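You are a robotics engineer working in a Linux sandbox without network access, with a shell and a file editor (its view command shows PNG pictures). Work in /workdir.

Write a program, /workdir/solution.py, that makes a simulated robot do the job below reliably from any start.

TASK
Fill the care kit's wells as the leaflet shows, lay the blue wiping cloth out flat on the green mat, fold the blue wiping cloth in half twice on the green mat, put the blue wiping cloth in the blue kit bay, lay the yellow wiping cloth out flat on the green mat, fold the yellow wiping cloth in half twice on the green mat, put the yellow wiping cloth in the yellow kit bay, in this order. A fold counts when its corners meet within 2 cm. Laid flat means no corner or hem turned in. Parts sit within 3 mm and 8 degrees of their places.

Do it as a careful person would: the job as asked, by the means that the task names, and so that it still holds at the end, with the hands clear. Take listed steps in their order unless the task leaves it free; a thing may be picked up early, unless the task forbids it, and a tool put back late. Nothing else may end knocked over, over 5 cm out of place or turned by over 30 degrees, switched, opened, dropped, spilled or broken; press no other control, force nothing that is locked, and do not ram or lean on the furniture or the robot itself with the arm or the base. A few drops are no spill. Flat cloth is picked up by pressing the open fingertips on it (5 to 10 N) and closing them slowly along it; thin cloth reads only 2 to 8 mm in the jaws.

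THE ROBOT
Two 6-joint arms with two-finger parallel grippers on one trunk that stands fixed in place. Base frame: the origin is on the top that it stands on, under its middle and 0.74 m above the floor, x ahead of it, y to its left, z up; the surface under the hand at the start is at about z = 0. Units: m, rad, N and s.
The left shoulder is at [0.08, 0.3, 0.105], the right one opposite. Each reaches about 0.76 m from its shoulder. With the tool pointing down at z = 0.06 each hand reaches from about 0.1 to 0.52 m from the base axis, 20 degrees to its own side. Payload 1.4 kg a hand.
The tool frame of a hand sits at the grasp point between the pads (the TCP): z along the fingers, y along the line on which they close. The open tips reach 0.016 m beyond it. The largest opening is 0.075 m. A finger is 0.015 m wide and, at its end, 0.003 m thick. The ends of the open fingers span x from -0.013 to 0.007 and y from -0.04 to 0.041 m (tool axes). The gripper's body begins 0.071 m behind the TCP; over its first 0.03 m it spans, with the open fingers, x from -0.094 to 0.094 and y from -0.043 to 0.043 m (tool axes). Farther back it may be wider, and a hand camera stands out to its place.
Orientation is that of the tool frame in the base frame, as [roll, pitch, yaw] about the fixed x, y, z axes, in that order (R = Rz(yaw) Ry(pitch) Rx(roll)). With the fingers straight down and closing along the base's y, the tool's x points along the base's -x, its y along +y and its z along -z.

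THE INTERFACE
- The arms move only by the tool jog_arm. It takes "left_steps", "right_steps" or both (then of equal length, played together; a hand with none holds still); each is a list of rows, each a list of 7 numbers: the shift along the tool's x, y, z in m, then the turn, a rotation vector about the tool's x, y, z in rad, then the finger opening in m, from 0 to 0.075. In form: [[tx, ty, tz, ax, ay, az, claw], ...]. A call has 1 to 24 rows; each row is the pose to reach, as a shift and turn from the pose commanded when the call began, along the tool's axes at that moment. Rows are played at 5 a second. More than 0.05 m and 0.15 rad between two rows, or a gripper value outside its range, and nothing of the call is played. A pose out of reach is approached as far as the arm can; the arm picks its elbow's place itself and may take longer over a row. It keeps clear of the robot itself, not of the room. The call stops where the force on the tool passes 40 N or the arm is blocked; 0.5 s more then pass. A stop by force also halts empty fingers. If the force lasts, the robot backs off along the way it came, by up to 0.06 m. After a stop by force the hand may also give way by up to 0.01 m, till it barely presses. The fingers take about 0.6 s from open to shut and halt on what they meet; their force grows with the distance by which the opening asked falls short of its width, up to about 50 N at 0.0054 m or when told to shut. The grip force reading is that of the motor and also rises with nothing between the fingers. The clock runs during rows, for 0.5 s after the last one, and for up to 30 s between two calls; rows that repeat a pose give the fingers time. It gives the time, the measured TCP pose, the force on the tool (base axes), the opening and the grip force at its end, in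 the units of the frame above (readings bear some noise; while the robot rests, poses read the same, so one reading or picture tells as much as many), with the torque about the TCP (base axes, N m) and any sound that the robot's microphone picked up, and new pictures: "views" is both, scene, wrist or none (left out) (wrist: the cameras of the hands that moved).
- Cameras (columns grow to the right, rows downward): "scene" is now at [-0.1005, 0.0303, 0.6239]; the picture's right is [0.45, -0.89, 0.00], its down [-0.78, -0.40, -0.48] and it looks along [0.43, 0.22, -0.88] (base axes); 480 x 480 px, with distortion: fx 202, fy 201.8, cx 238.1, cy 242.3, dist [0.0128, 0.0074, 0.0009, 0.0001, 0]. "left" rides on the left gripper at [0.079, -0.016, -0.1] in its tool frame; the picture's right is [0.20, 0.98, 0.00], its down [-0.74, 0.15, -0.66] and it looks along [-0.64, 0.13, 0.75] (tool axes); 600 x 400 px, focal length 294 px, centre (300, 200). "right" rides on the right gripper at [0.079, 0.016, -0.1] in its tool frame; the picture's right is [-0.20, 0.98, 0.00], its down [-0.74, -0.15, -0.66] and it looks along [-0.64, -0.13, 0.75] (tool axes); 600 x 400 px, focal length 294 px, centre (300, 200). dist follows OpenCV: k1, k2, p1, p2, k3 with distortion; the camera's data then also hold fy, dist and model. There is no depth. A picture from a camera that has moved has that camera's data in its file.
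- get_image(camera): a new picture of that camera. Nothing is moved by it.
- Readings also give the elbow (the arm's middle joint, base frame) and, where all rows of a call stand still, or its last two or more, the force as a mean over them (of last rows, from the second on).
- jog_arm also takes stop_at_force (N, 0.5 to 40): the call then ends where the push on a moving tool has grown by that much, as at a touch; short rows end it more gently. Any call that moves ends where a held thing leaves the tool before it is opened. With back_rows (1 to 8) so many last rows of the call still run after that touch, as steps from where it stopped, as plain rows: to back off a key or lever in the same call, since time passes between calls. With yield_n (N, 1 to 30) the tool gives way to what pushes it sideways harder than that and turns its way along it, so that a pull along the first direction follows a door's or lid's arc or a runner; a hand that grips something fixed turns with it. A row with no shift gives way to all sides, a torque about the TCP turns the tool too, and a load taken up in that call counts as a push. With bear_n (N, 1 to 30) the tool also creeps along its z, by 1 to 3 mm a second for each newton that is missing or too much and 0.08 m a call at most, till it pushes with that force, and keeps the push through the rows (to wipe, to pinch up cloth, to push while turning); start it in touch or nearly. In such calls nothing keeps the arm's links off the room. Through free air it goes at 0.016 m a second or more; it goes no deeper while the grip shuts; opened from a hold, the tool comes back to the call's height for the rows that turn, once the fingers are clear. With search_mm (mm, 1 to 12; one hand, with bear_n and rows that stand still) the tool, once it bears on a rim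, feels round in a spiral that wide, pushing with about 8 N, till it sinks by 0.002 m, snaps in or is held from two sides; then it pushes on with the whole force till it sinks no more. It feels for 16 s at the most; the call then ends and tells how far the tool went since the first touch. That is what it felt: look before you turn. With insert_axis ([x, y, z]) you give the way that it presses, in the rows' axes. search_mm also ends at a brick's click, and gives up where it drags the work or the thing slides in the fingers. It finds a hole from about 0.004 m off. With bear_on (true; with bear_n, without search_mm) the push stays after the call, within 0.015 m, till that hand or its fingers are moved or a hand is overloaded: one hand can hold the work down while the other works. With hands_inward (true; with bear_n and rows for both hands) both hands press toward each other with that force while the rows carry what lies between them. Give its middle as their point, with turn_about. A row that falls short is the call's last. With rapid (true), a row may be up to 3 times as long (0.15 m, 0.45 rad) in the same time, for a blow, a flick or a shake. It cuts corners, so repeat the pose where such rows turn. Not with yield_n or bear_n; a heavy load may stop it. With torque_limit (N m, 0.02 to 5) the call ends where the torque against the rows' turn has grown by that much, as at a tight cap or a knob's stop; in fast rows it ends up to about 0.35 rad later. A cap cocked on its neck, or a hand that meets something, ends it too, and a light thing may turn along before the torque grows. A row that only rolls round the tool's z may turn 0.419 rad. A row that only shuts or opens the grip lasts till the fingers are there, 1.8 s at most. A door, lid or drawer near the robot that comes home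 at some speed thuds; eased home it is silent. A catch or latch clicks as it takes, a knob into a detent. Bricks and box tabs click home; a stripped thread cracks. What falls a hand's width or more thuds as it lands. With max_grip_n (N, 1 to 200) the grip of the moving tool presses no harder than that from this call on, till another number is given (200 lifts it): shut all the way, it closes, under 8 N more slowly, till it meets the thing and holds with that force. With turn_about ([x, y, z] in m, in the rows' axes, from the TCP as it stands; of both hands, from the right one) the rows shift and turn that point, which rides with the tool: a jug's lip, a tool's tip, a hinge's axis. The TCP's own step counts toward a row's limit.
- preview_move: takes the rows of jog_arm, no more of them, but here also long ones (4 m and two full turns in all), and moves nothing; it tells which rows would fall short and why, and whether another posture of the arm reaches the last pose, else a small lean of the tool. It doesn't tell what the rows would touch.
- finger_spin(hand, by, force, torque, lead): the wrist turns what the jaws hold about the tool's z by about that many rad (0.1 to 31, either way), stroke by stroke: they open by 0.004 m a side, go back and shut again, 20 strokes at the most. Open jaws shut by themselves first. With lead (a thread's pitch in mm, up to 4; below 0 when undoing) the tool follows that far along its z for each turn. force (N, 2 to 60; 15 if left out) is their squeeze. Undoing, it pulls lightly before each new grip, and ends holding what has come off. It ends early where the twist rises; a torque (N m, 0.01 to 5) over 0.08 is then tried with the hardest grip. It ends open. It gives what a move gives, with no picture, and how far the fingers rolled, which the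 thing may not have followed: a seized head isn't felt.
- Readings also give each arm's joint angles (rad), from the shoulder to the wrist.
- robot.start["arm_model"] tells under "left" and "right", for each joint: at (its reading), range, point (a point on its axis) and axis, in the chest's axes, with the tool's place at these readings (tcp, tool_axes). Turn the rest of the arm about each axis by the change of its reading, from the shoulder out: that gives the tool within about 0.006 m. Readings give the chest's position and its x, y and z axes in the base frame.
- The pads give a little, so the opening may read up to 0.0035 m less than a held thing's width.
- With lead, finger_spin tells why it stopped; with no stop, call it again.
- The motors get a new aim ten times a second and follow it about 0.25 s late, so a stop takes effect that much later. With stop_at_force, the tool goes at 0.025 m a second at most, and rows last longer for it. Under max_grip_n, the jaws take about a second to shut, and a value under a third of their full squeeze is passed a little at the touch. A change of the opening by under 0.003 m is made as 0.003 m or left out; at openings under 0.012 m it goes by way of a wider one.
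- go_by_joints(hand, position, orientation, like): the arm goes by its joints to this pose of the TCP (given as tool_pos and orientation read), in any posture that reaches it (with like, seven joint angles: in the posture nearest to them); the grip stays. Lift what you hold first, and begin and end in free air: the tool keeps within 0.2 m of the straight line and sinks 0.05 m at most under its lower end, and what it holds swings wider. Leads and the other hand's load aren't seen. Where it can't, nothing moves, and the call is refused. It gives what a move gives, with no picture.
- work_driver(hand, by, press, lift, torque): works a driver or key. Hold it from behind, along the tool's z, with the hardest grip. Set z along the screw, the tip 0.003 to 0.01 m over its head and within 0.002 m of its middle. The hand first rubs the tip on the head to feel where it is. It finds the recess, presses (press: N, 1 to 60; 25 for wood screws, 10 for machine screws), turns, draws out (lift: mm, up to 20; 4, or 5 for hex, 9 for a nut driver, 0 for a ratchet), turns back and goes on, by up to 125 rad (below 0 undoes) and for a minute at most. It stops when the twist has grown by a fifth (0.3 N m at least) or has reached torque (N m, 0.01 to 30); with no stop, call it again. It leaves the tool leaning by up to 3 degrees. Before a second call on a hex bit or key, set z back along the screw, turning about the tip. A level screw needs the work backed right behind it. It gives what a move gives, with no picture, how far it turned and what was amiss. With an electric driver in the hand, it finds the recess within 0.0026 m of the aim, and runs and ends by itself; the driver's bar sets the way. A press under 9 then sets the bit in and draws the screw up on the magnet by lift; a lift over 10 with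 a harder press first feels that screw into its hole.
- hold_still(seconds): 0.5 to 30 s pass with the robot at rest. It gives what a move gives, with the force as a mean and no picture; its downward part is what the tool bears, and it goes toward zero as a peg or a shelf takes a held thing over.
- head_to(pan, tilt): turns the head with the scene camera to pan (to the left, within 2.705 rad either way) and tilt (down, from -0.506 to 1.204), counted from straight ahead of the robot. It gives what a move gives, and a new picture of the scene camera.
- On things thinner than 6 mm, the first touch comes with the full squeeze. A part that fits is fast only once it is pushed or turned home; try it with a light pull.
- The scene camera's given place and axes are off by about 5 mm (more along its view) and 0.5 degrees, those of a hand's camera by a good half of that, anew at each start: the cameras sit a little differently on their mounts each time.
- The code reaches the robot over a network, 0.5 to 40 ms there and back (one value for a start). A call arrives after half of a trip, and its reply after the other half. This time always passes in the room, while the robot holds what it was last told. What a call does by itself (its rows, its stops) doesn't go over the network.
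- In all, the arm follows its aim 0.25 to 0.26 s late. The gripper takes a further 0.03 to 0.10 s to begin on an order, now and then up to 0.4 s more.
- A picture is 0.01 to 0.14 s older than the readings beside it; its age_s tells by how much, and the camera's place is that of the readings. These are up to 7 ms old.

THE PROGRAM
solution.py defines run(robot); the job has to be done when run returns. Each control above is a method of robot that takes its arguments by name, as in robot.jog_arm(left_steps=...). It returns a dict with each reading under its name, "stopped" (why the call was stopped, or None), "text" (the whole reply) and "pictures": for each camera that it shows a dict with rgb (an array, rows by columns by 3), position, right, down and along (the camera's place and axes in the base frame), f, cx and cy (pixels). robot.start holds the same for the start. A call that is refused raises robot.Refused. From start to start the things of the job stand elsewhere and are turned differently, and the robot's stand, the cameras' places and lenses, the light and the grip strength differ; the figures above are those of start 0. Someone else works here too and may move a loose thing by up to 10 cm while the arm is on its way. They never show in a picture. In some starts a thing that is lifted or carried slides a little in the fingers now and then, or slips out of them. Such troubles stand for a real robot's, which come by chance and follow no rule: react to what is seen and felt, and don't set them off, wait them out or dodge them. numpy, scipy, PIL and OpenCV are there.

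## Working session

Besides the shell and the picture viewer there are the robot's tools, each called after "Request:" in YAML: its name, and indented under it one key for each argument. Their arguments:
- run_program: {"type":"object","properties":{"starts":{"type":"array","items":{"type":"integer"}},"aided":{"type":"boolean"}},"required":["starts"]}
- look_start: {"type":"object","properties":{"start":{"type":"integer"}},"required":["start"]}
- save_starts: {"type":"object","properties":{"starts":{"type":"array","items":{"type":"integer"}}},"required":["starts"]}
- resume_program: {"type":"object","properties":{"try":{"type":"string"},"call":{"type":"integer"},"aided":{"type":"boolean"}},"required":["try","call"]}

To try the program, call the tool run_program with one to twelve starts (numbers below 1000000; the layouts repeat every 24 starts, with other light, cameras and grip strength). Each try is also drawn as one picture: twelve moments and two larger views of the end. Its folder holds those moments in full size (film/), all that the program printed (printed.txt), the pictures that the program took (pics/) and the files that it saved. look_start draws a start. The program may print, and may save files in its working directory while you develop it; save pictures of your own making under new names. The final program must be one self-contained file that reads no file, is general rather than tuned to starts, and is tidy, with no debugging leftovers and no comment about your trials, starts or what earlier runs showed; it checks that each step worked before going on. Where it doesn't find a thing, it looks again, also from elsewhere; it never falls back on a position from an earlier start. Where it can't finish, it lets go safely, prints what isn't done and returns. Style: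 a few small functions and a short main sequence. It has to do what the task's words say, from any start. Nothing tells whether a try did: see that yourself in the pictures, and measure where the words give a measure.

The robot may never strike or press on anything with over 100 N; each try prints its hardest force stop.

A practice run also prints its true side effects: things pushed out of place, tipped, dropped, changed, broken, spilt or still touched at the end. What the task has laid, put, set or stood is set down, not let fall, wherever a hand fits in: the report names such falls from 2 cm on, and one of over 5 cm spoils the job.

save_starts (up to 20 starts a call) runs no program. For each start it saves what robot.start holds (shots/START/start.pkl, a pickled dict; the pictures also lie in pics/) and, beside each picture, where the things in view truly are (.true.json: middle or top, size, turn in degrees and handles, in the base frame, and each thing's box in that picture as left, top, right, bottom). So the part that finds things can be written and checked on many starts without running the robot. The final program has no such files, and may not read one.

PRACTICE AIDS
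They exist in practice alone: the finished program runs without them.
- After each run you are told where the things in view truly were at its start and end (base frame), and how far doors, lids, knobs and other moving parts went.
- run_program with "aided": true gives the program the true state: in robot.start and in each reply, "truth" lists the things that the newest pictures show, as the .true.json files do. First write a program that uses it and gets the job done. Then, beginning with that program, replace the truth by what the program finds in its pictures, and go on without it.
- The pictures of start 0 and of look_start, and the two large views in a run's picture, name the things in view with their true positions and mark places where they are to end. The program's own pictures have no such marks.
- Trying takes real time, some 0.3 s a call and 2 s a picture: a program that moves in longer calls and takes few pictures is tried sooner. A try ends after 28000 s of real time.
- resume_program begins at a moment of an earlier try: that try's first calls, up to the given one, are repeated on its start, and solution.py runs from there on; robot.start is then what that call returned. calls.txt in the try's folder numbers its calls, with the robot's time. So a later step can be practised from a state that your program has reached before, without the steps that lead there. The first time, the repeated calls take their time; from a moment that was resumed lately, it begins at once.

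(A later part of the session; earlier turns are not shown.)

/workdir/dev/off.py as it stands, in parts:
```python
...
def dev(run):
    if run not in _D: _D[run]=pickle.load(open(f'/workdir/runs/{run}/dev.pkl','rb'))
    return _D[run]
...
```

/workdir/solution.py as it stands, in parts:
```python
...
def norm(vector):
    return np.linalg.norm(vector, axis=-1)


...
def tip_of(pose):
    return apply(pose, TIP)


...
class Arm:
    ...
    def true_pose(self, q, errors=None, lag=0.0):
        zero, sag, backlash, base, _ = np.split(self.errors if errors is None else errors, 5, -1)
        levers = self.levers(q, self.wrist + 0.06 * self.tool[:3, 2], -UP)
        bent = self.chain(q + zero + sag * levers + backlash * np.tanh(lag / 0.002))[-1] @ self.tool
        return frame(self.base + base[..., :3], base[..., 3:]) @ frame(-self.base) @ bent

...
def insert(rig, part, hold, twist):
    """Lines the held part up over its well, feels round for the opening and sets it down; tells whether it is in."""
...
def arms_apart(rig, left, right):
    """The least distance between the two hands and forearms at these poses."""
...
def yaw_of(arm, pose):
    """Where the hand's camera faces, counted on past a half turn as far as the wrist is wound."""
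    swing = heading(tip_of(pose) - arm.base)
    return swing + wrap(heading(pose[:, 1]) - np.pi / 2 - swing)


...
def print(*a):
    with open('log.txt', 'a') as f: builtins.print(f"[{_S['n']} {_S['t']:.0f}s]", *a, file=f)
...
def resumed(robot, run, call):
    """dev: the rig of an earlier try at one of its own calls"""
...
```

```bash
cd /workdir && grep -E "^\[(50[5-9]|51[0-5]) " runs/070_start48/log.txt | cut -c1-520 | head -20; echo; grep -E "^\[(43[0-9]|44[0-9]) " runs/070_start38/log.txt | cut -c1-520 | head -20; echo;  grep -E "^\[(80[0-9]|81[0-9]|82[0-9]|83[0-9]|84[0-9]) " runs/070_start38/log.txt | cut -c1-420 | head -30
```

```text
[510 740s] SIGHT v 104 area 0.42 stray 32.3
[510 740s]   truth [[197, 124, 24], [398, 212, 11], [219, 427, 22], [344, 224, 3]] sides [220, 280, 239, 179] open 0.43 top 0.041 
[510 740s] PINCH [('left', [389, 208], 'yaw', 83, 'tilt', 1, 0.0), ('right', [166, 89], 'yaw', -36, 'tilt', 1, 0.0)]
[513 746s] REPLY jog_arm stopped in row 5 (right hand): the force on the tool passed its limit at 40 N (the readings are from after the stop); the commanded pose is now the measured one []
[513 746s]   widths [0.0332, 0.0328]
[513 746s] Laying the cloth out again: stopped in row 5 (right hand): the force on the tool passed its limit at 40 N (the readings are from after the stop); the commanded pose is now the measured one.
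[513 746s]   release at [[389, 206, 5]] aim [[389, 206, 5]] [0.0332]

[435 651s] REPLY jog_arm stopped in row 2 (right hand): the held thing left the tool; the commanded pose is now the measured one []
[436 652s]   nip [('left', 0.0), ('right', 0.0)]
[436 652s]   release at [[468, 271, 16]] aim [[469, 270, 19]] [0.0]
[444 668s]   nip [('left', 0.0016)]
[444 668s]   release at [[320, 88, 29]] aim [[320, 88, 28]] [0.0]
[447 672s] REPLY jog_arm None ['right hand out of reach, approached as far as the arm can: row 5 (row 5: the arm would meet the other arm; short by 0.017 m and 0.035 rad)']
[448 673s]   widths [0.0016, 0.04]
[448 673s] Laying the cloth out again: the robot cut a move short.
[448 673s]   release at [[467, 265, 9]] aim [[468, 265, 14]] [0.0016]

[804 1295s]   ONE [430, 101] inner off [-7, -9] z out/in [[6.3, 4.2], [6.1, 4.1]] w 0.0124
[805 1296s] REPLY jog_arm stopped in row 3 (left hand): the held thing left the tool; the commanded pose is now the measured one []
[805 1296s] Beginning the cloth again: stopped in row 3 (left hand): the held thing left the tool; the commanded pose is now the measured one.
[805 1296s]   release at [[430, 85, 36]] aim [[430, 85, 36]] [0.0113]
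[809 1300s]   release at [[318, -457, 198]] aim [[316, -457, 200]] [0.0398]
[817 1309s] SIGHT v 150 area 0.27 stray 5.9 [[300, 81], [447, 61], [465, 221], [315, 231]] [148, 161, 151, 150]
[817 1309s]   truth [[441, 66, 2], [438, 61, 13], [447, 75, 17], [447, 78, 3]] sides [12, 17, 14, 13] open 0.27 top 0.026 
[817 1309s] PINCH [('left', [454, 213], 'yaw', -45, 'tilt', 1, 0.0), ('right', [314, 88], 'yaw', -48, 'tilt', 1, 0.0)]
[823 1326s]   nip [('left', 0.0), ('right', 0.0023)]
[823 1326s]   release at [[441, 213, 8]] aim [[445, 212, 14]] [0.0]
[831 1343s]   nip [('left', 0.0018)]
[831 1343s]   widths [0.0018, 0.0023]
[834 1350s] Laying the cloth out again: the left hand does not reach [0.19 0.3  0.01].
[834 1350s]   release at [[546, 83, 313]] aim [[549, 79, 320]] [0.0023]
[841 1365s]   release at [[342, 382, 15]] aim [[342, 383, 11]] [0.0016]
```

```bash
cd /workdir && grep -E "^\[(51[3-9]|52[0-2]) " runs/070_start48/log.txt | cut -c1-300 | head -12; grep -E "^(511|512|513|514|515|516)\b" runs/070_start48/calls.txt | cut -c1-700; ls runs/070_start48 | grep -v -E "png" | head; cat dev/log.py | head -70
```

```text
[513 746s] REPLY jog_arm stopped in row 5 (right hand): the force on the tool passed its limit at 40 N (the readings are from after the stop); the commanded pose is now the measured one []
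[513 746s]   widths [0.0332, 0.0328]
[513 746s] Laying the cloth out again: stopped in row 5 (right hand): the force on the tool passed its limit at 40 N (the readings are from after the stop); the commanded pose is now the measured one.
[513 746s]   release at [[389, 206, 5]] aim [[389, 206, 5]] [0.0332]
[517 751s]   release at [[168, 88, 6]] aim [[168, 88, 6]] [0.0328]
511 744.7 s jog_arm
512 744.7 s get_image
513 746.5 s jog_arm
514 747.6 s jog_arm
515 748.5 s jog_arm
516 750.1 s jog_arm
calls.txt
dev.pkl
film
log.txt
pics
printed.txt
solution.py


# ======== DEV LOGGING (not part of the final program)
import builtins, os, pickle, time, traceback, functools
np.set_printoptions(suppress=True, linewidth=220, precision=4)
_S = dict(n=0, t=0, truth=None, views=[], t0=time.time(), rig=None, states={}, reply=None)
def print(*a):
    with open('log.txt', 'a') as f: builtins.print(f"[{_S['n']} {_S['t']:.0f}s]", *a, file=f)
class _Tap:
    def __init__(s, robot): s._r = robot; s.start = robot.start; s.Refused = robot.Refused
    def __getattr__(s, name):
        def call(**k):
            g = _S['rig']
            if g: _S['states'][_S['n']] = (g.state.copy(), g.doubt.astype(np.float64) if name != 'x' else None, [(a.command, a.goal, a.grip) for a in g.arms])
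            r = getattr(s._r, name)(**k); _S['n'] += 1; _S['t'] = r.get('time', _S['t'])
            if 'left_tool_pos' in r: _S['reply'] = {a: b for a, b in r.items() if a != 'pictures'}
            if r.get('truth'): _S['truth'] = r['truth']
            known = ('time', 'left_', 'right_', 'left joints allow', 'right joints allow', 'chest', 'head pan', 'stops so far', 'stopped in')
            extra = [l for l in r.get('text', '').split('\n') if l and not l.startswith(known) and name != 'get_image']
            if r.get('stopped') or extra: print('REPLY', name, r.get('stopped'), extra)
            return r
        return call
def _after(owner, name, post):
    f = getattr(owner, name) if owner else globals()[name]
    @functools.wraps(f)
    def g(*a, **k):
        out = f(*a, **k)
        try: post(out, *a, **k)
        except Exception: print('LOGERR', traceback.format_exc())
        return out
    if owner: setattr(owner, name, g)
    else: globals()[name] = g
def _snap(v, rig, arm=None):
    name = arm.side if arm else 'scene'
    v.meta = dict(k=len(_S['views']), call=_S['n'], cam=name, truth=_S['truth'], width=arm and arm.width, focal=v.focal, centre=v.centre, mat=rig.mat, tray=rig.tray,
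                  pose=arm.camera(arm.errors) if arm else v.pose, tool=arm and arm.pose, tools=[a.pose for a in rig.arms], hidden=np.packbits(v.labels == HIDDEN))
    _S['views'].append(v.meta)
def _reg(v, rig, view, arm): v.meta.update(pose=v.pose, mat=rig.mat, tray=rig.tray, tool=arm and arm.pose)
_after(Rig, 'snap', _snap); _after(Rig, 'register', _reg)
_S['plays'] = []
_after(Rig, 'play', lambda o, rig, *a, **k: _S['plays'].append((_S['n'], [(a.command, a.q, _S['reply'][a.side + '_ft_force'], _S['reply'][a.side + '_ft_torque'], a.width) for a in rig.arms])))
_after(Rig, '__init__', lambda o, rig, robot: _S.update(rig=rig))
def _W(): return level(.335, .25) @ np.linalg.inv(_S['rig'].mat)
def _true(name): return [o for o in _S['truth'] or [] if o['name'] == name]
def _show(T): return f"{(T[:3, 3] * 1000).round(1)} {np.degrees(turn_of(T)).round(1)}"
def resumed(robot, run, call):
    """dev: the rig of an earlier try at one of its own calls"""
    d = pickle.load(open(f'/workdir/runs/{run}/dev.pkl', 'rb')); rig = Rig.__new__(Rig); rig.robot = robot
    st, doubt, arms = d['states'][call]; rig.state = st.copy(); rig.doubt = doubt.copy(); rig.arms = rig.left, rig.right = Arm.__new__(Arm), Arm.__new__(Arm)
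    last = [p for n, p in d['plays'] if n <= call][-1]
    for a, (c, g, w), m, sl, p in zip(rig.arms, arms, d['arms'], (Rig.LEFT, Rig.RIGHT), last):
        a.__dict__.update(m); a.errors = rig.state[sl]; a.command, a.goal, a.grip, a.q, a.width = c, g, w, p[1], p[4]
    _S['rig'] = rig; _S['n'] = call; _S['plays'].append((call, last))
    return rig
_run = run
def run(robot):
    try: _run(_Tap(robot))
    except Exception as e: print('Traceback', ' > '.join(f'{f.name}:{f.lineno}' for f in traceback.extract_tb(e.__traceback__) if f.name != 'g'), repr(e))
    g = _S['rig']; _S['states'][_S['n']] = (g.state.copy(), g.doubt, [(a.command, a.goal, a.grip) for a in g.arms])
    last = None
    for n, s in _S['states'].items():
        if last is not None and (s[1] == last).all(): _S['states'][n] = (s[0], last, s[2])
        else: last = s[1]
    pickle.dump(dict(plays=_S['plays'], views=_S['views'], states=_S['states'], arms=[a.__dict__ for a in g.arms]), open('dev.pkl', 'wb'))
    print('END real', round(time.time() - _S['t0']), 'cpu', round(time.process_time()), 'pics', len(_S['views']))
```

```bash
cd /workdir && cat src/parts.py | sed -n 1,420p
```

```text
# ---------------------------------------------------------------- seeing the parts

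STANDING_SPREAD = np.array([0.01, 0.01, 0.0003, 0.002, 0.002])
GRIPPED_SPREAD = np.array([0.002, 0.002, 0.0004, 0.012, 0.012, 0.004])
HELD_SPREAD = np.array([0.0006, 0.0005, 0.002, 0.006, 0.03, 0.02])
LIKE_ENOUGH = 0.6
# Where the camera is and where it looks to find the parts, in the mat's frame.
SURVEY = (((0, .16), (0, .02)), ((-.03, -.1), (-.03, .02)), ((.02, .02), (.13, 0)), ((-.05, -.1), (0, -.17)), ((0, .25), (0, .3)))


def band_sides(part, band, count):
    """A band as a prism: its corners at height zero, and the outward direction of the side after each."""
    if part.round:
        angles = np.arange(count) * 2 * np.pi / count
        return ahead(angles) * band[2], ahead(angles + np.pi / count)
    corners = np.array([(1, -1, 0), (1, 1, 0), (-1, 1, 0), (-1, -1, 0)]) * [*band[2:4], 0]
    points = np.linspace(corners, np.roll(corners, -1, 0), count // 4, endpoint=False, axis=1)
    return points.reshape(-1, 3), np.repeat(ahead(np.arange(4) * np.pi / 2), count // 4, 0)


def likeness(view, part, poses):
    """How well the picture's colours match the part at each of these poses; 1 at best."""
    eyes = apply(np.linalg.inv(poses), view.eye)[:, None]
    matched, total, spill = 0, 0, 0
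    for band in part.bands:
        ring, outward = band_sides(part, band, 12)
        ring = (ring + np.roll(ring, -1, 0)) / 2
        points = np.vstack([ring + UP * z for z in np.linspace(*band[:2], 7)[1::2]])
        normals = np.tile(outward, (3, 1)) * (band[1] - band[0]) * (band[2] + band[3]) / 3
        for end, sign in ((part.bands[0], -1), (part.bands[-1], 1)):
            if band is end:
                points = np.vstack([points, 0.8 * ring + UP * band[sign > 0]])
                normals = np.vstack([normals, np.tile(sign * UP * band[2] * band[3], (12, 1))])
        labels = view.label_at(view.project(apply(poses, points)))
        weights = (unit(eyes - points) * normals).sum(-1).clip(0) * (0.5 if band[4] == WHITE else 1)
        matched += (weights * np.where(labels == HIDDEN, 0.4, labels == band[4])).sum(1)
        total += weights.sum(1)
        if band[4] != WHITE:
            sideways = unit(np.cross(eyes, UP))
            beside = sideways * ((sideways * ring).sum(-1).max(1)[:, None, None] + 0.007)
            around = np.hstack([side * beside + UP * z for side in (-1, 1) for z in np.linspace(*band[:2], 3)])
            labels = view.label_at(view.project(apply(poses, around)))
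            spill = np.maximum(spill, (labels == band[4]).mean(1))
    return matched / total - 0.6 * spill


def part_edges(part, eye):
    """The part's outline and colour borders as seen from `eye`: points, tangents, outward directions, colours."""
    edges = []
    for index, band in enumerate(part.bands):
        corners, outward = band_sides(part, band, 48 if part.round else 24)
        middles, along = (corners + np.roll(corners, -1, 0)) / 2, np.cross(UP, outward)
        facing = ((eye - middles) * outward).sum(1) > 0
        found = [(point + UP * band[0], way, -UP) for point, way in zip(middles[facing], along[facing])]
        if band is part.bands[-1]:
            found += [(point + UP * band[1], way, UP) for point, way in zip(middles[~facing], along[~facing])]
        found += [(corner + UP * z, UP, unit(corner)) for corner in corners[facing != np.roll(facing, 1)]
                  for z in np.arange(band[0] + 0.002, band[1] - 0.001, 0.0025)]
        points, tangents, directions = np.reshape(found, (-1, 3, 3)).swapaxes(0, 1)
        seen = np.ones(len(points), bool)
        for above in part.bands[index + 1:]:
            for z in np.linspace(*above[:2], 3):
                cut = (points + (eye - points) * (z - points[:, 2:]) / (eye[2] - points[:, 2:]))[:, :2] / above[2:4]
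                seen &= (norm(cut) if part.round else np.abs(cut).max(1)) > 0.99
        edges.append((points[seen], tangents[seen], directions[seen], np.full(seen.sum(), band[4])))
    return [np.concatenate(values) for values in zip(*edges)]


def seek_edges(view, part, pose, reach):
    """The part's edge points, which of them the view shows within `reach` pixels, and where."""
    points, tangents, outward, colours = part_edges(part, apply(np.linalg.inv(pose), view.eye))
    return points, *view.edges(apply(pose, points), tangents @ pose[:3, :3].T, outward @ pose[:3, :3].T, colours, reach)


def edge_share(view, part, pose):
    return seek_edges(view, part, pose, 1)[1].mean()


def fit_part(view, part, pose, pivot, spread):
    """Fits the part's edges, letting it shift and turn in the frame `pivot` by about `spread`."""
    twist, inside = np.zeros(6), np.linalg.inv(pivot) @ pose
    for reach in (8, 5, 3, 2):
        twists = twist + 1e-6 * np.eye(7, 6, -1)
        poses = pivot @ frame(twists[:, :3], twists[:, 3:]) @ inside
        points, found, pixels, normals = seek_edges(view, part, poses[0], reach)
        misses = ((view.project(apply(poses, points[found])) - pixels) * normals).sum(-1)
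        twist += robust_step((misses[1:] - misses[0]).T / 1e-6, misses[0], np.diag(spread ** -2.0), twist, reach)[0]
    return pivot @ frame(twist[:3], twist[3:]) @ inside


def floor_height(rig, points):
    """The height of the table, the mat or the tray under these points."""
    on_mat = np.abs(apply(np.linalg.inv(rig.mat), points)[..., :2]).max(-1) < MAT_HALF
    x, y, _ = np.moveaxis(apply(np.linalg.inv(rig.tray), points), -1, 0)
    on_tray = (x > TRAY_BOX[0]) & (x < TRAY_BOX[1]) & (y > TRAY_BOX[2]) & (y < TRAY_BOX[3])
    in_bay = (np.abs(np.abs(x) - BAY_X[BLUE]) < BAY_HALF) & (np.abs(y) < BAY_HALF)
    return np.select([in_bay, on_tray, on_mat], [TRAY_FLOOR, TRAY_TOP, MAT_TOP], 0.0)


def floor_grid(rig, centre, reach):
    """Places within `reach` of the pose `centre` where a part can rest."""
    steps = np.arange(-reach, reach, 0.004)
    spots = apply(centre, np.stack(np.meshgrid(steps, steps, [0.0]), -1).reshape(-1, 3))
    spots[:, 2] = floor_height(rig, spots)
    return spots[(spots[:, 2] < TRAY_TOP) & (norm(spots - rig.left.base) > 0.075)]


def spot_standing(rig, view, part, centre, reach, turned=True):
    """The likeness and the pose of the part where it best fits the view, within `reach` of the pose `centre`."""
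    feet, key = floor_grid(rig, centre, reach), next(band for band in part.bands if band[4] != WHITE)
    front = feet + UP * np.mean(key[:2]) + key[3] * unit((view.eye - feet) * [1, 1, 0])
    feet = feet[view.label_at(view.project(front)) == key[4]]
    if not len(feet):
        return 0, None
    turns = heading(centre[:, 0]) + np.radians(np.arange(0, 180, 6) if turned and not part.round else [0])
    poses = frame(feet, turns[:, None, None] * UP).reshape(-1, 4, 4)
    pose = poses[(likeness(view, part, poses) + 0.15 * (poses[:, 2, 3] == MAT_TOP)).argmax()]
    fit = fit_part(view, part, pose, pose, np.r_[STANDING_SPREAD, 0.2 if turned else 0.005])
    return likeness(view, part, fit[None])[0] - 0.1 * (pose[2, 3] != MAT_TOP), fit


def lid_first(view, part, pose):
    """The pose of a square case that lies flat, turned so that the dark seam of its lid is where it belongs."""
    middle = apply(pose, part.bands[-1][1] / 2 * UP)
    poses = frame(middle, np.arange(4)[:, None] * np.pi / 2 * UP) @ frame(-middle) @ pose
    across = apply(poses, np.outer(part.bands[0][1] + np.linspace(-0.007, 0.007, 15), UP)) + UP * part.bands[0][3]
    light = ndimage.map_coordinates(view.rgb.mean(2), np.moveaxis(view.project(across), -1, 0)[::-1], order=1)
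    return poses[(ndimage.grey_closing(light, (1, 7)) - light)[:, 2:-2].max(1).argmax()]


def spot_fallen(rig, part, place):
    """The part's pose if views from three sides show that it lies on its side rather than stands at `place`, or None."""
    eyes = place[:3, 3] + 0.25 * UP + 0.09 * ahead(heading(place[:3, 3] - rig.left.base) + np.radians([100, 180, 260]))
    views = [rig.look_from(rig.left, eye, place[:3, 3]) for eye in eyes]
    spots, key = floor_grid(rig, place, 0.07), next(band for band in part.bands if band[4] != WHITE)
    stands = [spot_standing(rig, view, part, place, 0.07)[1] for view in views]
    poses = [np.array([place, *(pose for pose in stands if pose is not None)])]
    for side in range(1 if part.round else 2):
        lying = frame((-np.mean(key[:2]), 0, key[2 + side]), (0, np.pi / 2, 0)) @ level(0, 0, side * np.pi / 2)
        seen = sum(view.label_at(view.project(spots + UP * key[2 + side])) == key[4] for view in views)
        poses.append(frame(spots[seen > 0], np.radians(np.arange(0, 360, 8))[:, None, None] * UP).reshape(-1, 4, 4) @ lying)
    poses = np.concatenate(poses)
    pose = poses[sum(likeness(view, part, poses) for view in views).argmax()]
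    if pose[2, 2] > 0.5:
        return None
    return lid_first(views[1], part, pose) if part.bands[-1][4] == PURPLE else pose


def rise(rig, arm):
    """Draws the hand up and, where it is stretched far out, back."""
    out = (arm.aim[:3, 3] - arm.base) * [1, 1, 0]
    shift = UP * max(0, 0.17 - arm.aim[2, 3]) - unit(out) * max(0, norm(out) - 0.46)
    rig.move({arm: [frame(shift) @ arm.aim]}, 0.04, speed=0.2)


def survey(rig, wanted):
    """Looks over the mat, from one side after the other; gives the poses of those wanted parts that it sees.

    The first one must be among them, even if it hardly looks like itself."""
    best = {part: (0.3 if part is wanted[0] else LIKE_ENOUGH, None) for part in wanted}
    for eye, target in SURVEY:
        view = rig.look_from(rig.left, apply(rig.mat, (*eye, 0.36)), apply(rig.mat, (*target, 0)))
        for part in wanted:
            best[part] = max(best[part], spot_standing(rig, view, part, rig.mat, MAT_HALF + 0.09), key=lambda seen: seen[0])
        if min(score for score, _ in best.values()) > 0.78:
            break
    if best[wanted[0]][1] is None:
        raise Trouble("it is not to be seen")
    return {part: pose for part, (_, pose) in best.items() if pose is not None}


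# ---------------------------------------------------------------- filling the wells

ROOM_TO_SLIDE = 0.011


def hand_points(width):
    """Points on the fingers, the gripper's plate and the camera, in the tool's frame."""
    fingers = []
    for side in (-1, 1):
        tip, root, _ = finger_corners(width, side).reshape(3, 2, 2, 3)
        fingers.append(np.linspace(*np.linspace(tip, root, 9, axis=1), 6).reshape(-1, 3))
    plate = list(itertools.product(np.linspace(-0.094, 0.01, 7), np.linspace(-0.05, 0.05, 7), [-0.071]))
    camera = list(itertools.product((0.06, 0.08, 0.1), np.linspace(-0.036, 0.036, 5), (-0.08, -0.1, -0.12)))
    return np.vstack([*fingers, plate, camera])


def clearance(poses, points, others):
    """The least distance, for each pose, between these points and the parts in `others`."""
    least = np.full(len(poses), 0.1)
    for part, place in others.items():
        if place is not None:
            local = apply(np.linalg.inv(place) @ poses, points)
            half, height = np.max(part.bands, 0)[2:4], part.bands[-1][1]
            aside = norm(local[..., :2]) - half[0] if part.round else (np.abs(local[..., :2]) - half).max(-1)
            least = np.minimum(least, np.maximum(aside, np.abs(local[..., 2] - height / 2) - height / 2).min(1))
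    return least


def grip_width(part, hold):
    """The part's width between the jaws, given its pose in the tool's frame."""
    half = np.max(part.bands, 0)[2:4]
    return 2 * (half[0] if part.round else np.abs(hold[1, :2]) @ half)


def well_pose(rig, part):
    return rig.tray @ level(part.well_x, WELL_ROW, np.pi / 2, TRAY_FLOOR)


def rate_holds(rig, part, place, yaws, tilt, gap, others):
    """The best hand pose on the part at `place` among these yaws, with its merit (below zero: not usable)."""
    arm, tip = rig.left, apply(place, UP * part.grip_z)
    poses = hand_pose(tip, yaws, tilt)
    hold = np.linalg.inv(poses[0]) @ place
    room = np.minimum(arm.room(poses), arm.room(raised(poses, 0.042)))
    free = clearance(poses, hand_points(min(grip_width(part, hold) + gap, OPEN)), others)
    sight = clearance(poses, np.linspace(arm.mount[:3, 3], hold[:3, 3]), others)
    twist = np.abs(wrap(yaws - heading(tip - arm.base)))
    merit = 2.4 + 40 * free.clip(max=0.012) + 10 * sight.clip(max=0.02) - 0.1 * twist
    merit += room.clip(max=0.3) + 8 * room.clip(max=0.075)
    merit[(room < 0.03) | (free < 0.001)] = -9
    return poses[merit.argmax()], merit.max()


def plan_carry(rig, part, place, goal, others):
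    """The hand's poses to take the part at `place` and to set it at `goal`, or None."""
    plans = []
    for tilt in np.radians(np.arange(0, 45, 2)):
        ends = [rate_holds(rig, part, end, np.radians(np.arange(-130, 140, 10)) if part.round
                           else heading(end[None, :, 0]) + across, tilt, gap, others)
                for across in ([0] if part.round else [0, -np.pi / 2, np.pi])
                for end, gap in ((place, 0.022), (goal, 0.006))]
        plans += [(take[1] + put[1] - 2 * tilt ** 2, take[0], put[0]) for take, put in zip(ends[::2], ends[1::2])]
    merit, take, put = max(plans, key=lambda plan: plan[0])
    return (take, put) if merit > 0 else None


def travel(rig, pose, others, load=np.zeros((0, 3)), grip=None):
    """Lifts the left hand as far as needed to clear the parts, swings it over the table and lowers it to the pose."""
    arm = rig.left
    points = np.vstack([hand_points(OPEN if grip else arm.width), load])
    for height in np.arange(0.04, 0.26, 0.01):
        ends = [arm.leaned(raised(end, max(0, height - tip_of(end)[2]))) for end in (arm.aim, pose)]
        way = arm.true_pose(np.linspace(*arm.solve(np.array(ends)), 40))
        way[:, 0, 3] = way[:, 0, 3].clip(max=max(*way[[0, -1], 0, 3], rig.mat[0, 3] + 0.07))
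        if apply(way, points)[..., 2].min() > TRAY_TOP + 0.008 and clearance(way, points, others).min() > 0.012:
            break
    rig.move({arm: [ends[0], *way[4::5], pose]}, speed=0.15 if grip else 0.1, grips={arm: grip or arm.grip}, rest=2)


def take_part(rig, part, pose, place, others):
    """Grips the standing part; gives its pose in the tool's frame."""
    arm, width = rig.left, grip_width(part, np.linalg.inv(pose) @ place)
    above = raised(pose, part.bands[-1][1] - part.grip_z + 0.012)
    travel(rig, above, {**others, part: place}, grip=min(width + 0.022, OPEN))
    score, seen = spot_standing(rig, rig.look(arm), part, place, 0.012, turned=False)
    if score < LIKE_ENOUGH or norm((seen - place)[:3, 3]) > 0.012:
        raise Trouble("it is no longer where it was seen")
    turn = 0 if part.round else wrap(heading(seen[:, 0]) - heading(place[:, 0]), np.pi)
    pose = frame(seen[:3, 3], UP * turn) @ frame(-place[:3, 3]) @ pose
    rig.move({arm: [raised(pose, 0.025), pose]}, speed=0.08)
    rig.settle(arm)
    rig.set_grip(arm, [width + 0.012, width + 0.006, width + 0.002, 0, 0])
    if abs(arm.width - width) > 0.007:
        raise Trouble(f"the jaws closed to {arm.width} m")
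    view = rig.look(arm)
    tool = tool_in(view, arm)
    place = level(*seen[:2, 3], heading(place[:, 0]), place[2, 3])
    place = place @ level(0, 0, wrap(heading(tool[:, 1]) - heading(place[:, 0]), np.pi / 2))
    place = frame(tool[:3, 1] * (tool[:3, 1] @ (tool[:3, 3] - apply(place, UP * part.grip_z)))) @ place
    return np.linalg.inv(tool) @ fit_part(view, part, place, place, GRIPPED_SPREAD)


def tool_in(view, arm):
    """The tool's pose as the registered view of its camera gives it."""
    return view.pose @ np.linalg.inv(arm.camera(arm.errors)) @ arm.pose


def holds_part(arm):
    return arm.grip == 0 and arm.width > 0.015


def spot_held(view, arm, part, hold):
    """The part's pose in the tool's frame: `hold`, unless the view shows that it has slid."""
    if not holds_part(arm):
        raise Trouble("it has slipped out of the fingers")
    tool = tool_in(view, arm)
    starts = [raised(tool, -drop) @ frame(turn=(0, pitch, 0)) @ hold
              for drop in np.arange(0, part.bands[-1][1] - part.grip_z, 0.005) for pitch in (0, -0.15, 0.15)]
    fits = np.array([fit_part(view, part, start, tool, HELD_SPREAD) for start in starts])
    scores = [edge_share(view, part, fit) for fit in fits] + likeness(view, part, fits)
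    fit = fits[scores.argmax() if scores.max() > scores[0] + 0.17 else 0]
    ends = view.project(apply(np.array([fit, tool @ hold]), [0 * UP, part.bands[-1][1] * UP]))
    return hold if norm(ends[0] - ends[1]).max() < 4 else np.linalg.inv(tool) @ fit


def hand_for(part, goal, hold, like):
    """The tool's pose that brings the held part to `goal`, turned as near to the pose `like` as its shape allows."""
    spin = heading((like @ hold)[:, 0]) - heading(goal[:, 0])
    return goal @ level(0, 0, spin if part.round else spin - wrap(spin, np.pi)) @ np.linalg.inv(hold)


def let_go(rig, part):
    """Opens the jaws and lifts them clear. A part that they hold in the air is first lowered on to what is under it."""
    arm, tip = rig.left, tip_of(rig.left.pose)
    drop = tip[2] - part.bands[-1][1] - floor_height(rig, tip)
    if holds_part(arm) and drop > 0:
        with contextlib.suppress(Trouble):
            rig.move({arm: [raised(arm.aim, -drop - 0.02)]}, speed=0.04)
    rig.follow({arm: np.linspace(arm.command, arm.q, 4)})
    rig.set_grip(arm, [arm.width + 0.008] * 2)
    rig.move({arm: [raised(arm.aim, by) for by in (0.03, part.bands[-1][1] - part.grip_z + 0.018)]}, speed=0.07)


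def plan_standing_up(rig, part, place, others):
    """The hand's poses to take the fallen part at a slant and stand it on the mat, or else to lay it where that can be done."""
    arm, points, middle = rig.left, hand_points(OPEN), part.grip_z * UP
    grips = hand_pose(middle, *np.radians(np.mgrid[0:360:90, -90:91:5].reshape(2, -1))) @ frame(0.008 * UP)
    grips = grips[(np.abs((place @ grips)[:, 2, 1]) < 0.1) & ((place @ grips)[:, 2, 2] < -0.5)]
    x, y, turn = np.mgrid[-0.08:0.13:0.05, -0.12:0.13:0.06, 0:2 * np.pi:np.pi / 6].reshape(3, -1)
    standing = rig.mat @ frame(np.c_[x, y, np.full_like(x, MAT_TOP)], np.outer(turn, UP))
    standing = standing[clearance(standing, [middle], others) > 0.06]
    lying = standing @ frame(-apply(place, middle) * [1, 1, 0] - floor_height(rig, place[:3, 3]) * UP) @ place

    def merit(poses):
        floor = (apply(poses, points)[..., 2] - floor_height(rig, apply(poses, points))).min(1)
        room = np.min([arm.room(poses), arm.room(raised(poses, 0.04)), 50 * floor, 10 * clearance(poses, points, others)], 0)
        return np.where(room > 0.03, room.clip(max=0.2) - poses[:, 2, 2], -9)

    handy = np.max([merit(lying @ grip) for grip in grips[np.abs(grips[:, 2, 2] + 0.7) < 0.03]], 0).clip(max=0)
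    for goals, bonus in ((standing, 0), (lying, handy)):
        merits = merit(place @ grips)[:, None] + [merit(goals @ grip) for grip in grips] + bonus
        if (merits > 0).any():
            grip, goal = np.unravel_index(merits.argmax(), merits.shape)
            return place @ grips[grip], goals[goal] @ grips[grip]
    raise Trouble("there is no room to stand it up")


def stand_up(rig, part, place, others):
    arm, (take, put) = rig.left, plan_standing_up(rig, part, place, others)
    rings = np.vstack([band_sides(part, band, 12)[0] + z * UP for band in part.bands for z in band[:2]])
    travel(rig, raised(take, 0.04), others, grip=OPEN)
    rig.move({arm: [take]}, speed=0.06)
    rig.set_grip(arm, [0.06, 0.05, 0.04, 0, 0])
    travel(rig, raised(put, 0.03), others, apply(np.linalg.inv(take) @ place, rings))
    rig.move({arm: [raised(put, -0.003)]}, speed=0.03)
    let_go(rig, part)


def insert(rig, part, hold, twist):
    """Lines the held part up over its well, feels round for the opening and sets it down; tells whether it is in."""
    arm, depth = rig.left, TRAY_TOP - TRAY_FLOOR
    pose = hand_for(part, well_pose(rig, part) @ level(0, 0, twist), hold, arm.pose)

    def sunk():
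        return TRAY_TOP - (arm.pose @ hold)[2, 3]

    rig.move({arm: [raised(pose, depth + 0.003)]}, speed=0.04)
    rig.settle(arm)
    for aside in (0 * UP, *0.0025 * ahead(np.arange(6) * np.pi / 3)):
        rig.move({arm: frame(aside + np.outer((depth + 0.005, depth - 0.01), UP)) @ pose}, speed=0.03, trimmed=True)
        if sunk() > 0.0045:
            rig.move({arm: [raised(arm.pose, sunk() - depth - 0.003)]}, speed=0.03)
        if sunk() > 0.0105:
            break
    if sunk() > 0.0055 and holds_part(arm):
        return True
    rig.move({arm: [raised(pose, depth + 0.015)]}, speed=0.04, rest=1)
    return False


def stow_part(rig, part, place, others):
    """Brings one part to its well, or else to a handier place on the mat; tells whether it is in the well."""
    arm, well = rig.left, well_pose(rig, part)
    if not part.round:
        view = rig.look_from(arm, apply(place, 0.24 * UP), place[:3, 3])
        place = fit_part(view, part, place, place, np.r_[STANDING_SPREAD, 0.2])
    for goal in (well, *(rig.mat @ level(x, y, 1.1, MAT_TOP) for y in (0.1, 0.03, -0.04) for x in (0.03, 0.1, -0.04))):
        if plan := plan_carry(rig, part, place, goal, others):
            break
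    else:
        raise Trouble("there is no room to grip it")
    hold = take_part(rig, part, plan[0], place, others)
    foot = apply(hold, band_sides(part, part.bands[0], 12)[0] - ROOM_TO_SLIDE * UP)
    travel(rig, raised(hand_for(part, goal, hold, plan[1]), 0.028 + ROOM_TO_SLIDE), others, foot)
    if goal is well:
        for twist in (0, 0.04, -0.04):
            hold = spot_held(rig.look(arm), arm, part, hold)
            if insert(rig, part, hold, twist):
                let_go(rig, part)
                return True
        goal = place
        travel(rig, raised(hand_for(part, goal, hold, plan[0]), 0.028 + ROOM_TO_SLIDE), others, foot)
    hold = spot_held(rig.look(arm), arm, part, hold)
    rig.move({arm: [raised(hand_for(part, goal, hold, arm.pose), -0.002)]}, speed=0.04)
    let_go(rig, part)
    return False


def fill_well(rig, part):
    """Puts the part in its well, after those before it. After a mishap it is sought anew, and stood up if it has fallen."""
    stowed, mishap = {other: well_pose(rig, other) for other in PARTS[:PARTS.index(part)]}, False
    for attempt in range(8):
        try:
            rise(rig, rig.left)
            if attempt:
                find_tray_again(rig)
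            places = survey(rig, PARTS[len(stowed):])
            others = {**stowed, **{other: place for other, place in places.items() if other is not part}}
            if mishap and (fallen := spot_fallen(rig, part, places[part])) is not None:
                stand_up(rig, part, fallen, others)
            elif stow_part(rig, part, places[part], others):
                return
        except Trouble as trouble:
            print(f"Seeking the {part.name} again: {trouble}.")
            let_go(rig, part)
            mishap = True
    raise Trouble("it would not go in")
```

```bash
cd /workdir && cat dev/off.py | head -40; cat > tmp/u1.py <<'E'
import pickle,sys,glob,numpy as np
sys.path.insert(0,'.')
import solution as S
np.set_printoptions(suppress=True,precision=3,linewidth=200)
rig=S.resumed(None,'070_start48',512)
d=pickle.load(open('runs/070_start48/dev.pkl','rb'))
for n,p in d['plays']:
    if 509<=n<=519:
        c,q,f,t,w=p[1]; print(n,'cmd',c,'q',q,f,t,S.tip_of(rig.right.true_pose(q)))
print(d['states'][513][2][1])
# distribution of force readings
for side in (0,1):
    F=[]
    for f in glob.glob('runs/070_start*/dev.pkl'):
        d=pickle.load(open(f,'rb'))
        F+=[(np.linalg.norm(p[side][2]),f[5:16],n,p[side][1].round(2).tolist()) for n,p in d['plays']]
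    F.sort(reverse=True); print(side,np.percentile([a[0] for a in F],[50,90,99,99.9])); 
    for a in F[:8]: print(a)
E
python3 tmp/u1.py
```

```text
"""offline helper: exec this; views(run) rebuilds the registered views of a dev run"""
import sys,glob,pickle,json,os,time
sys.path.insert(0,'/workdir/dev'); from viz import *
exec(''.join(open(f'/workdir/src/{n}.py').read() for n in ('core','parts','cloth') if os.path.exists(f'/workdir/src/{n}.py')))
np.set_printoptions(suppress=True,linewidth=200,precision=3)
_D={}
def dev(run):
    if run not in _D: _D[run]=pickle.load(open(f'/workdir/runs/{run}/dev.pkl','rb'))
    return _D[run]
class FakeArm: base=np.array([.06,.3,0])
def getview(run,k):
    d=dev(run); m=d['views'][k]; k=m['k']
    fs=sorted(glob.glob(f'/workdir/runs/{run}/pics/*.png'),key=lambda f:int(os.path.basename(f).split('_')[0]))[-len(d['views']):]
    f=fs[k]; assert m['cam'] in f,(f,m['cam'])
    j=json.load(open(f[:-4]+'.json')); P=m['pose']
    pic=dict(rgb=cv2.imread(f)[...,::-1],f=m['focal'][0],fy=m['focal'][1],cx=m['centre'][0]+.5,cy=m['centre'][1]+.5,position=P[:3,3],right=P[:3,0],down=P[:3,1],along=P[:3,2])
    if 'dist' in j: pic['dist']=j['dist']
    v=View(pic); v.labels[np.unpackbits(m['hidden']).reshape(v.labels.shape)>0]=HIDDEN; v.meta=m; v.file=f
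    class G: mat=m['mat']; tray=m['tray']; left=FakeArm
    v.rig=G; v.W=level(.335,.25)@np.linalg.inv(m['mat'])
    return v
def dots(im,px,c,s=1,r=1):
    for p in np.reshape(px,(-1,2)): cv2.circle(im,(int(round((p[0]+.5)*s-.5)),int(round((p[1]+.5)*s-.5))),r,c,-1)
def crop_part(v,part,pose,s=3,R=100):
    im=cv2.resize(v.rgb,None,fx=s,fy=s,interpolation=cv2.INTER_CUBIC).clip(0,255).astype(np.uint8); lb=cv2.resize(PAL[v.labels],None,fx=s,fy=s,interpolation=cv2.INTER_NEAREST)
    pts,found,px,n=seek_edges(v,part,pose,3)
    dots(im,v.project(apply(pose,pts)),(255,0,0),s,2); dots(im,px,(0,255,255),s,2)
    c=v.project(apply(pose,UP*part.bands[-1][1]/2))*s
    return [cv2.getRectSubPix(i,(2*R*s*3//4,2*R*s*3//4),tuple(map(float,c))) for i in (im,lb)]
509 cmd [-0.55  -0.068  1.554  1.279  1.577  0.024] q [-0.548 -0.08   1.55   1.279  1.59   0.023] [-0.3, 0.8, -0.3] [-0.02, 0.02, -0.05] [ 0.315 -0.458  0.204]
511 cmd [1.195 0.468 1.352 1.344 1.576 1.851] q [1.196 0.468 1.361 1.34  1.59  1.854] [-0.3, -1.1, -1.2] [-0.01, -0.04, 0.02] [0.168 0.087 0.079]
514 cmd [1.197 0.513 1.588 1.065 1.588 1.857] q [1.197 0.513 1.588 1.065 1.588 1.857] [-0.7, -0.5, 0.7] [0.03, 0.01, -0.02] [0.168 0.088 0.006]
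515 cmd [1.197 0.513 1.588 1.065 1.588 1.857] q [1.197 0.513 1.588 1.065 1.588 1.857] [-0.3, 0.5, -0.1] [0.0, 0.01, 0.0] [0.168 0.088 0.006]
516 cmd [1.197 0.513 1.588 1.065 1.588 1.857] q [1.197 0.513 1.588 1.065 1.588 1.857] [-1.1, 0.4, -0.2] [0.0, -0.04, -0.01] [0.168 0.088 0.006]
517 cmd [1.197 0.513 1.588 1.065 1.588 1.857] q [1.197 0.513 1.588 1.065 1.588 1.857] [0.0, 0.3, 0.5] [0.01, -0.02, -0.01] [0.168 0.088 0.006]
518 cmd [1.197 0.513 1.588 1.065 1.588 1.857] q [1.197 0.513 1.59  1.063 1.588 1.855] [-0.8, -0.6, 0.5] [0.03, 0.01, -0.03] [0.168 0.088 0.005]
519 cmd [1.197 0.499 1.552 1.115 1.588 1.858] q [1.197 0.508 1.559 1.11  1.588 1.857] [-0.3, -1.1, -2.0] [0.0, 0.0, -0.02] [0.167 0.086 0.014]
(array([1.197, 0.513, 1.588, 1.065, 1.588, 1.857]), array([1.197, 0.513, 1.588, 1.065, 1.588, 1.857]), np.float64(0.033))
0 [ 2.229  6.784  9.443 11.309]
(np.float64(17.732174147577055), '070_start46', 740, [-0.25, 0.37, 1.75, 1.03, 1.63, -1.59])
(np.float64(15.013327412669051), '070_start47', 819, [-0.5, -0.02, 2.26, 1.11, 1.89, 1.95])
(np.float64(13.735355838128111), '070_start47', 820, [-0.51, -0.02, 2.26, 1.14, 1.87, 1.93])
(np.float64(13.35702062587312), '070_start46', 739, [-0.25, 0.38, 1.73, 1.05, 1.63, -1.59])
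(np.float64(12.858071395042103), '070_start52', 946, [-0.14, 0.6, 1.47, 1.06, 1.5, -0.12])
(np.float64(12.640015822774906), '070_start52', 532, [-0.44, 0.05, 2.26, 1.02, 1.59, -0.22])
(np.float64(12.557467897629682), '070_start53', 1068, [-0.7, -0.23, 2.44, 0.72, 1.54, 0.1])
(np.float64(12.029962593458054), '070_start52', 593, [-0.13, 0.6, 1.46, 1.08, 1.48, -0.15])
1 [ 1.109  5.473  9.368 11.537]
(np.float64(12.671227249165726), '070_start38', 1048, [0.77, 0.99, 0.78, 0.94, 1.57, -0.0])
(np.float64(12.523178510266474), '070_start53', 970, [0.75, 1.0, 0.75, 1.02, 1.57, -0.04])
(np.float64(12.346254492760142), '070_start53', 1100, [0.78, 1.03, 0.68, 1.09, 1.38, -0.56])
(np.float64(12.142899159591174), '070_start51', 291, [0.79, 1.01, 0.72, 1.02, 1.6, 0.08])
(np.float64(12.029131306956458), '070_start52', 443, [0.79, 1.04, 0.68, 1.13, 1.8, 0.71])
(np.float64(12.007914056987584), '070_start37', 326, [0.84, 1.01, 0.73, 1.37, 1.53, 0.34])
(np.float64(11.862546101069535), '070_start48', 179, [0.46, 0.66, 1.36, 1.11, 1.55, -0.27])
(np.float64(11.795338062132855), '070_start53', 727, [1.02, 0.94, 0.85, 1.13, 1.57, -0.06])
```

```bash
cd /workdir && cat > tmp/u2.py <<'E'
import pickle,sys,glob,numpy as np
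sys.path.insert(0,'.')
import solution as S
from solution import *
print=__builtins__.print
np.set_printoptions(suppress=True,precision=3,linewidth=200)
for run,n in (('070_start50',550),('070_start38',447)):
    rig=S.resumed(None,run,n-1)
    d=pickle.load(open(f'runs/{run}/dev.pkl','rb'))
    for k in range(n-2,n+4):
        if k in d['states']:
            a=d['states'][k][2]; P=[arm.true_pose(x[1]) for arm,x in zip(rig.arms,a)]
            print(run,k,[x[1] for x in a],[tip_of(p) for p in P],[round(np.degrees(yaw_of(m,p))) for m,p in zip(rig.arms,P)],round(arms_apart(rig,*P),3))
# least distance over all plays
out=[]
for f in sorted(glob.glob('runs/070_start*/dev.pkl')):
    run=f.split('/')[1]; d=pickle.load(open(f,'rb')); rig=S.resumed(None,run,max(d['states']))
    for n,p in d['plays']:
        P=[arm.true_pose(x[1]) for arm,x in zip(rig.arms,p)]
        if norm(tip_of(P[0])-tip_of(P[1]))<.33: out.append((round(arms_apart(rig,*P),3),run,n))
print(sorted(out)[:25])
E
python3 tmp/u2.py
```

```text
070_start50 548 [array([1.045, 0.091, 2.107, 0.955, 1.561, 0.86 ]), array([0.765, 0.017, 2.196, 0.93 , 1.557, 0.462])] [array([0.159, 0.064, 0.014]), array([ 0.207, -0.132,  0.012])] [-10, 22] 0.056
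070_start50 549 [array([1.039, 0.022, 1.694, 1.437, 1.561, 0.854]), array([ 0.756, -0.059,  1.784,  1.419,  1.557,  0.454])] [array([0.159, 0.064, 0.134]), array([ 0.207, -0.132,  0.132])] [-10, 22] 0.056
070_start50 550 [array([1.039, 0.022, 1.694, 1.437, 1.561, 0.854]), array([ 0.756, -0.059,  1.784,  1.419,  1.557,  0.454])] [array([0.159, 0.064, 0.134]), array([ 0.207, -0.132,  0.132])] [-10, 22] 0.056
070_start50 551 [array([ 0.843, -0.065,  1.541,  1.499,  1.752,  0.311]), array([ 0.756, -0.059,  1.784,  1.419,  1.557,  0.454])] [array([0.24 , 0.125, 0.192]), array([ 0.207, -0.132,  0.132])] [-28, 22] 0.103
070_start50 552 [array([ 0.843, -0.065,  1.541,  1.499,  1.752,  0.311]), array([0.895, 0.126, 1.368, 1.471, 1.726, 0.091])] [array([0.24 , 0.125, 0.192]), array([ 0.267, -0.078,  0.187])] [-28, 49] 0.026
070_start50 553 [array([ 0.843, -0.065,  1.541,  1.499,  1.752,  0.311]), array([0.895, 0.126, 1.368, 1.471, 1.726, 0.091])] [array([0.24 , 0.125, 0.192]), array([ 0.267, -0.078,  0.187])] [-28, 49] 0.026
070_start38 445 [array([ 0.129,  0.716,  1.218,  1.142,  1.541, -0.487]), array([ 1.051,  0.92 ,  0.792,  1.376,  1.548, -1.255])] [array([0.468, 0.265, 0.014]), array([0.32 , 0.088, 0.028])] [-36, 130] 0.073
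070_start38 446 [array([ 0.129,  0.716,  1.218,  1.142,  1.541, -0.487]), array([ 1.05 ,  0.932,  0.713,  1.443,  1.548, -1.256])] [array([0.468, 0.265, 0.014]), array([0.32 , 0.088, 0.042])] [-36, 130] 0.073
070_start38 447 [array([ 0.129,  0.716,  1.218,  1.142,  1.541, -0.487]), array([ 1.05 ,  0.932,  0.713,  1.443,  1.548, -1.256])] [array([0.468, 0.265, 0.014]), array([0.32 , 0.088, 0.042])] [-36, 130] 0.073
070_start38 448 [array([ 0.129,  0.716,  1.218,  1.142,  1.541, -0.487]), array([ 1.051,  0.798,  0.709,  1.463,  1.553, -1.255])] [array([0.468, 0.265, 0.014]), array([0.319, 0.088, 0.103])] [-36, 130] 0.093
070_start38 449 [array([ 0.129,  0.716,  1.218,  1.142,  1.541, -0.487]), array([ 1.051,  0.798,  0.709,  1.463,  1.553, -1.255])] [array([0.468, 0.265, 0.014]), array([0.319, 0.088, 0.103])] [-36, 130] 0.093
070_start38 450 [array([ 0.129,  0.708,  1.174,  1.193,  1.541, -0.487]), array([ 1.051,  0.798,  0.709,  1.463,  1.553, -1.255])] [array([0.468, 0.265, 0.028]), array([0.319, 0.088, 0.103])] [-36, 130] 0.093
[(np.float64(0.024), '070_start47', 1087), (np.float64(0.025), '070_start47', 1082), (np.float64(0.025), '070_start49', 726), (np.float64(0.027), '070_start47', 1085), (np.float64(0.027), '070_start47', 1086), (np.float64(0.027), '070_start50', 553), (np.float64(0.028), '070_start38', 831), (np.float64(0.029), '070_start47', 1081), (np.float64(0.029), '070_start47', 1088), (np.float64(0.029), '070_start49', 725), (np.float64(0.03), '070_start49', 727), (np.float64(0.031), '070_start38', 830), (np.float64(0.031), '070_start47', 1080), (np.float64(0.033), '070_start50', 554), (np.float64(0.034), '070_start47', 1089), (np.float64(0.034), '070_start49', 724), (np.float64(0.035), '070_start38', 832), (np.float64(0.035), '070_start48', 748), (np.float64(0.035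), '070_start49', 723), (np.float64(0.036), '070_start48', 747), (np.float64(0.037), '070_start53', 982), (np.float64(0.038), '070_start38', 828), (np.float64(0.038), '070_start38', 829), (np.float64(0.038), '070_start48', 749), (np.float64(0.038), '070_start53', 983)]
```

```bash
cd /workdir && grep -h SOFT runs/070_start*/log.txt | head; cat dev/stage.py; python3 dev/stage.py 070 quarter 1.0 8
```

```text
"""stage.py RUN which : montage of top pictures. which = half (before fold 2), quarter (before bay), flat, bad"""
import re,glob,sys,os,cv2,numpy as np
ims=[]
for f in sorted(glob.glob(f'runs/{sys.argv[1]}_start*/log.txt')):
    L=open(f).read().split('\n'); d=os.path.dirname(f)
    for i,l in enumerate(L):
        if 'SIGHT' in l: n=int(l[1:].split()[0])
        key=dict(half='FOLD2',quarter='] BAY',flat='FOLD1',bad='Beginning')[sys.argv[2]]
        if key in l and 'FORCED' not in l:
            im=cv2.imread(f'{d}/top_{n:04d}.png'); w,h=dict(half=(340,200),quarter=(200,200),flat=(360,360),bad=(340,260))[sys.argv[2]]
            im=cv2.getRectSubPix(im,(w,h),(240,220)); 
            if sys.argv[2]=='half': im=im[:,:130]
            med=np.median(im[h//2-20:h//2+20,70:110],(0,1)); im=((im-med)*1.6+med).clip(0,255).astype(np.uint8); s=float(sys.argv[3]); im=cv2.resize(im,None,fx=s,fy=s,interpolation=cv2.INTER_CUBIC)
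            tag=f'{d[14:]}@{n}'
            if sys.argv[2]=='half':
                w=next(x for x in L[i:] if 'widths' in x).split('[')[-1][:-1]; a=float(re.search(r'area (\S+)',next(x for x in L[i:] if 'SIGHT' in x)).group(1)); tag+=f' {float(w)*1e3:.1f}'+(' X' if a>.29 else '')
            cv2.putText(im,tag,(3,16),0,.55,(0,0,255),2); ims.append(im)
c=int(sys.argv[4])
while len(ims)%c: ims.append(ims[0]*0)
cv2.imwrite('tmp/a.png',np.vstack([np.hstack(ims[i:i+c]) for i in range(0,len(ims),c)]))
```

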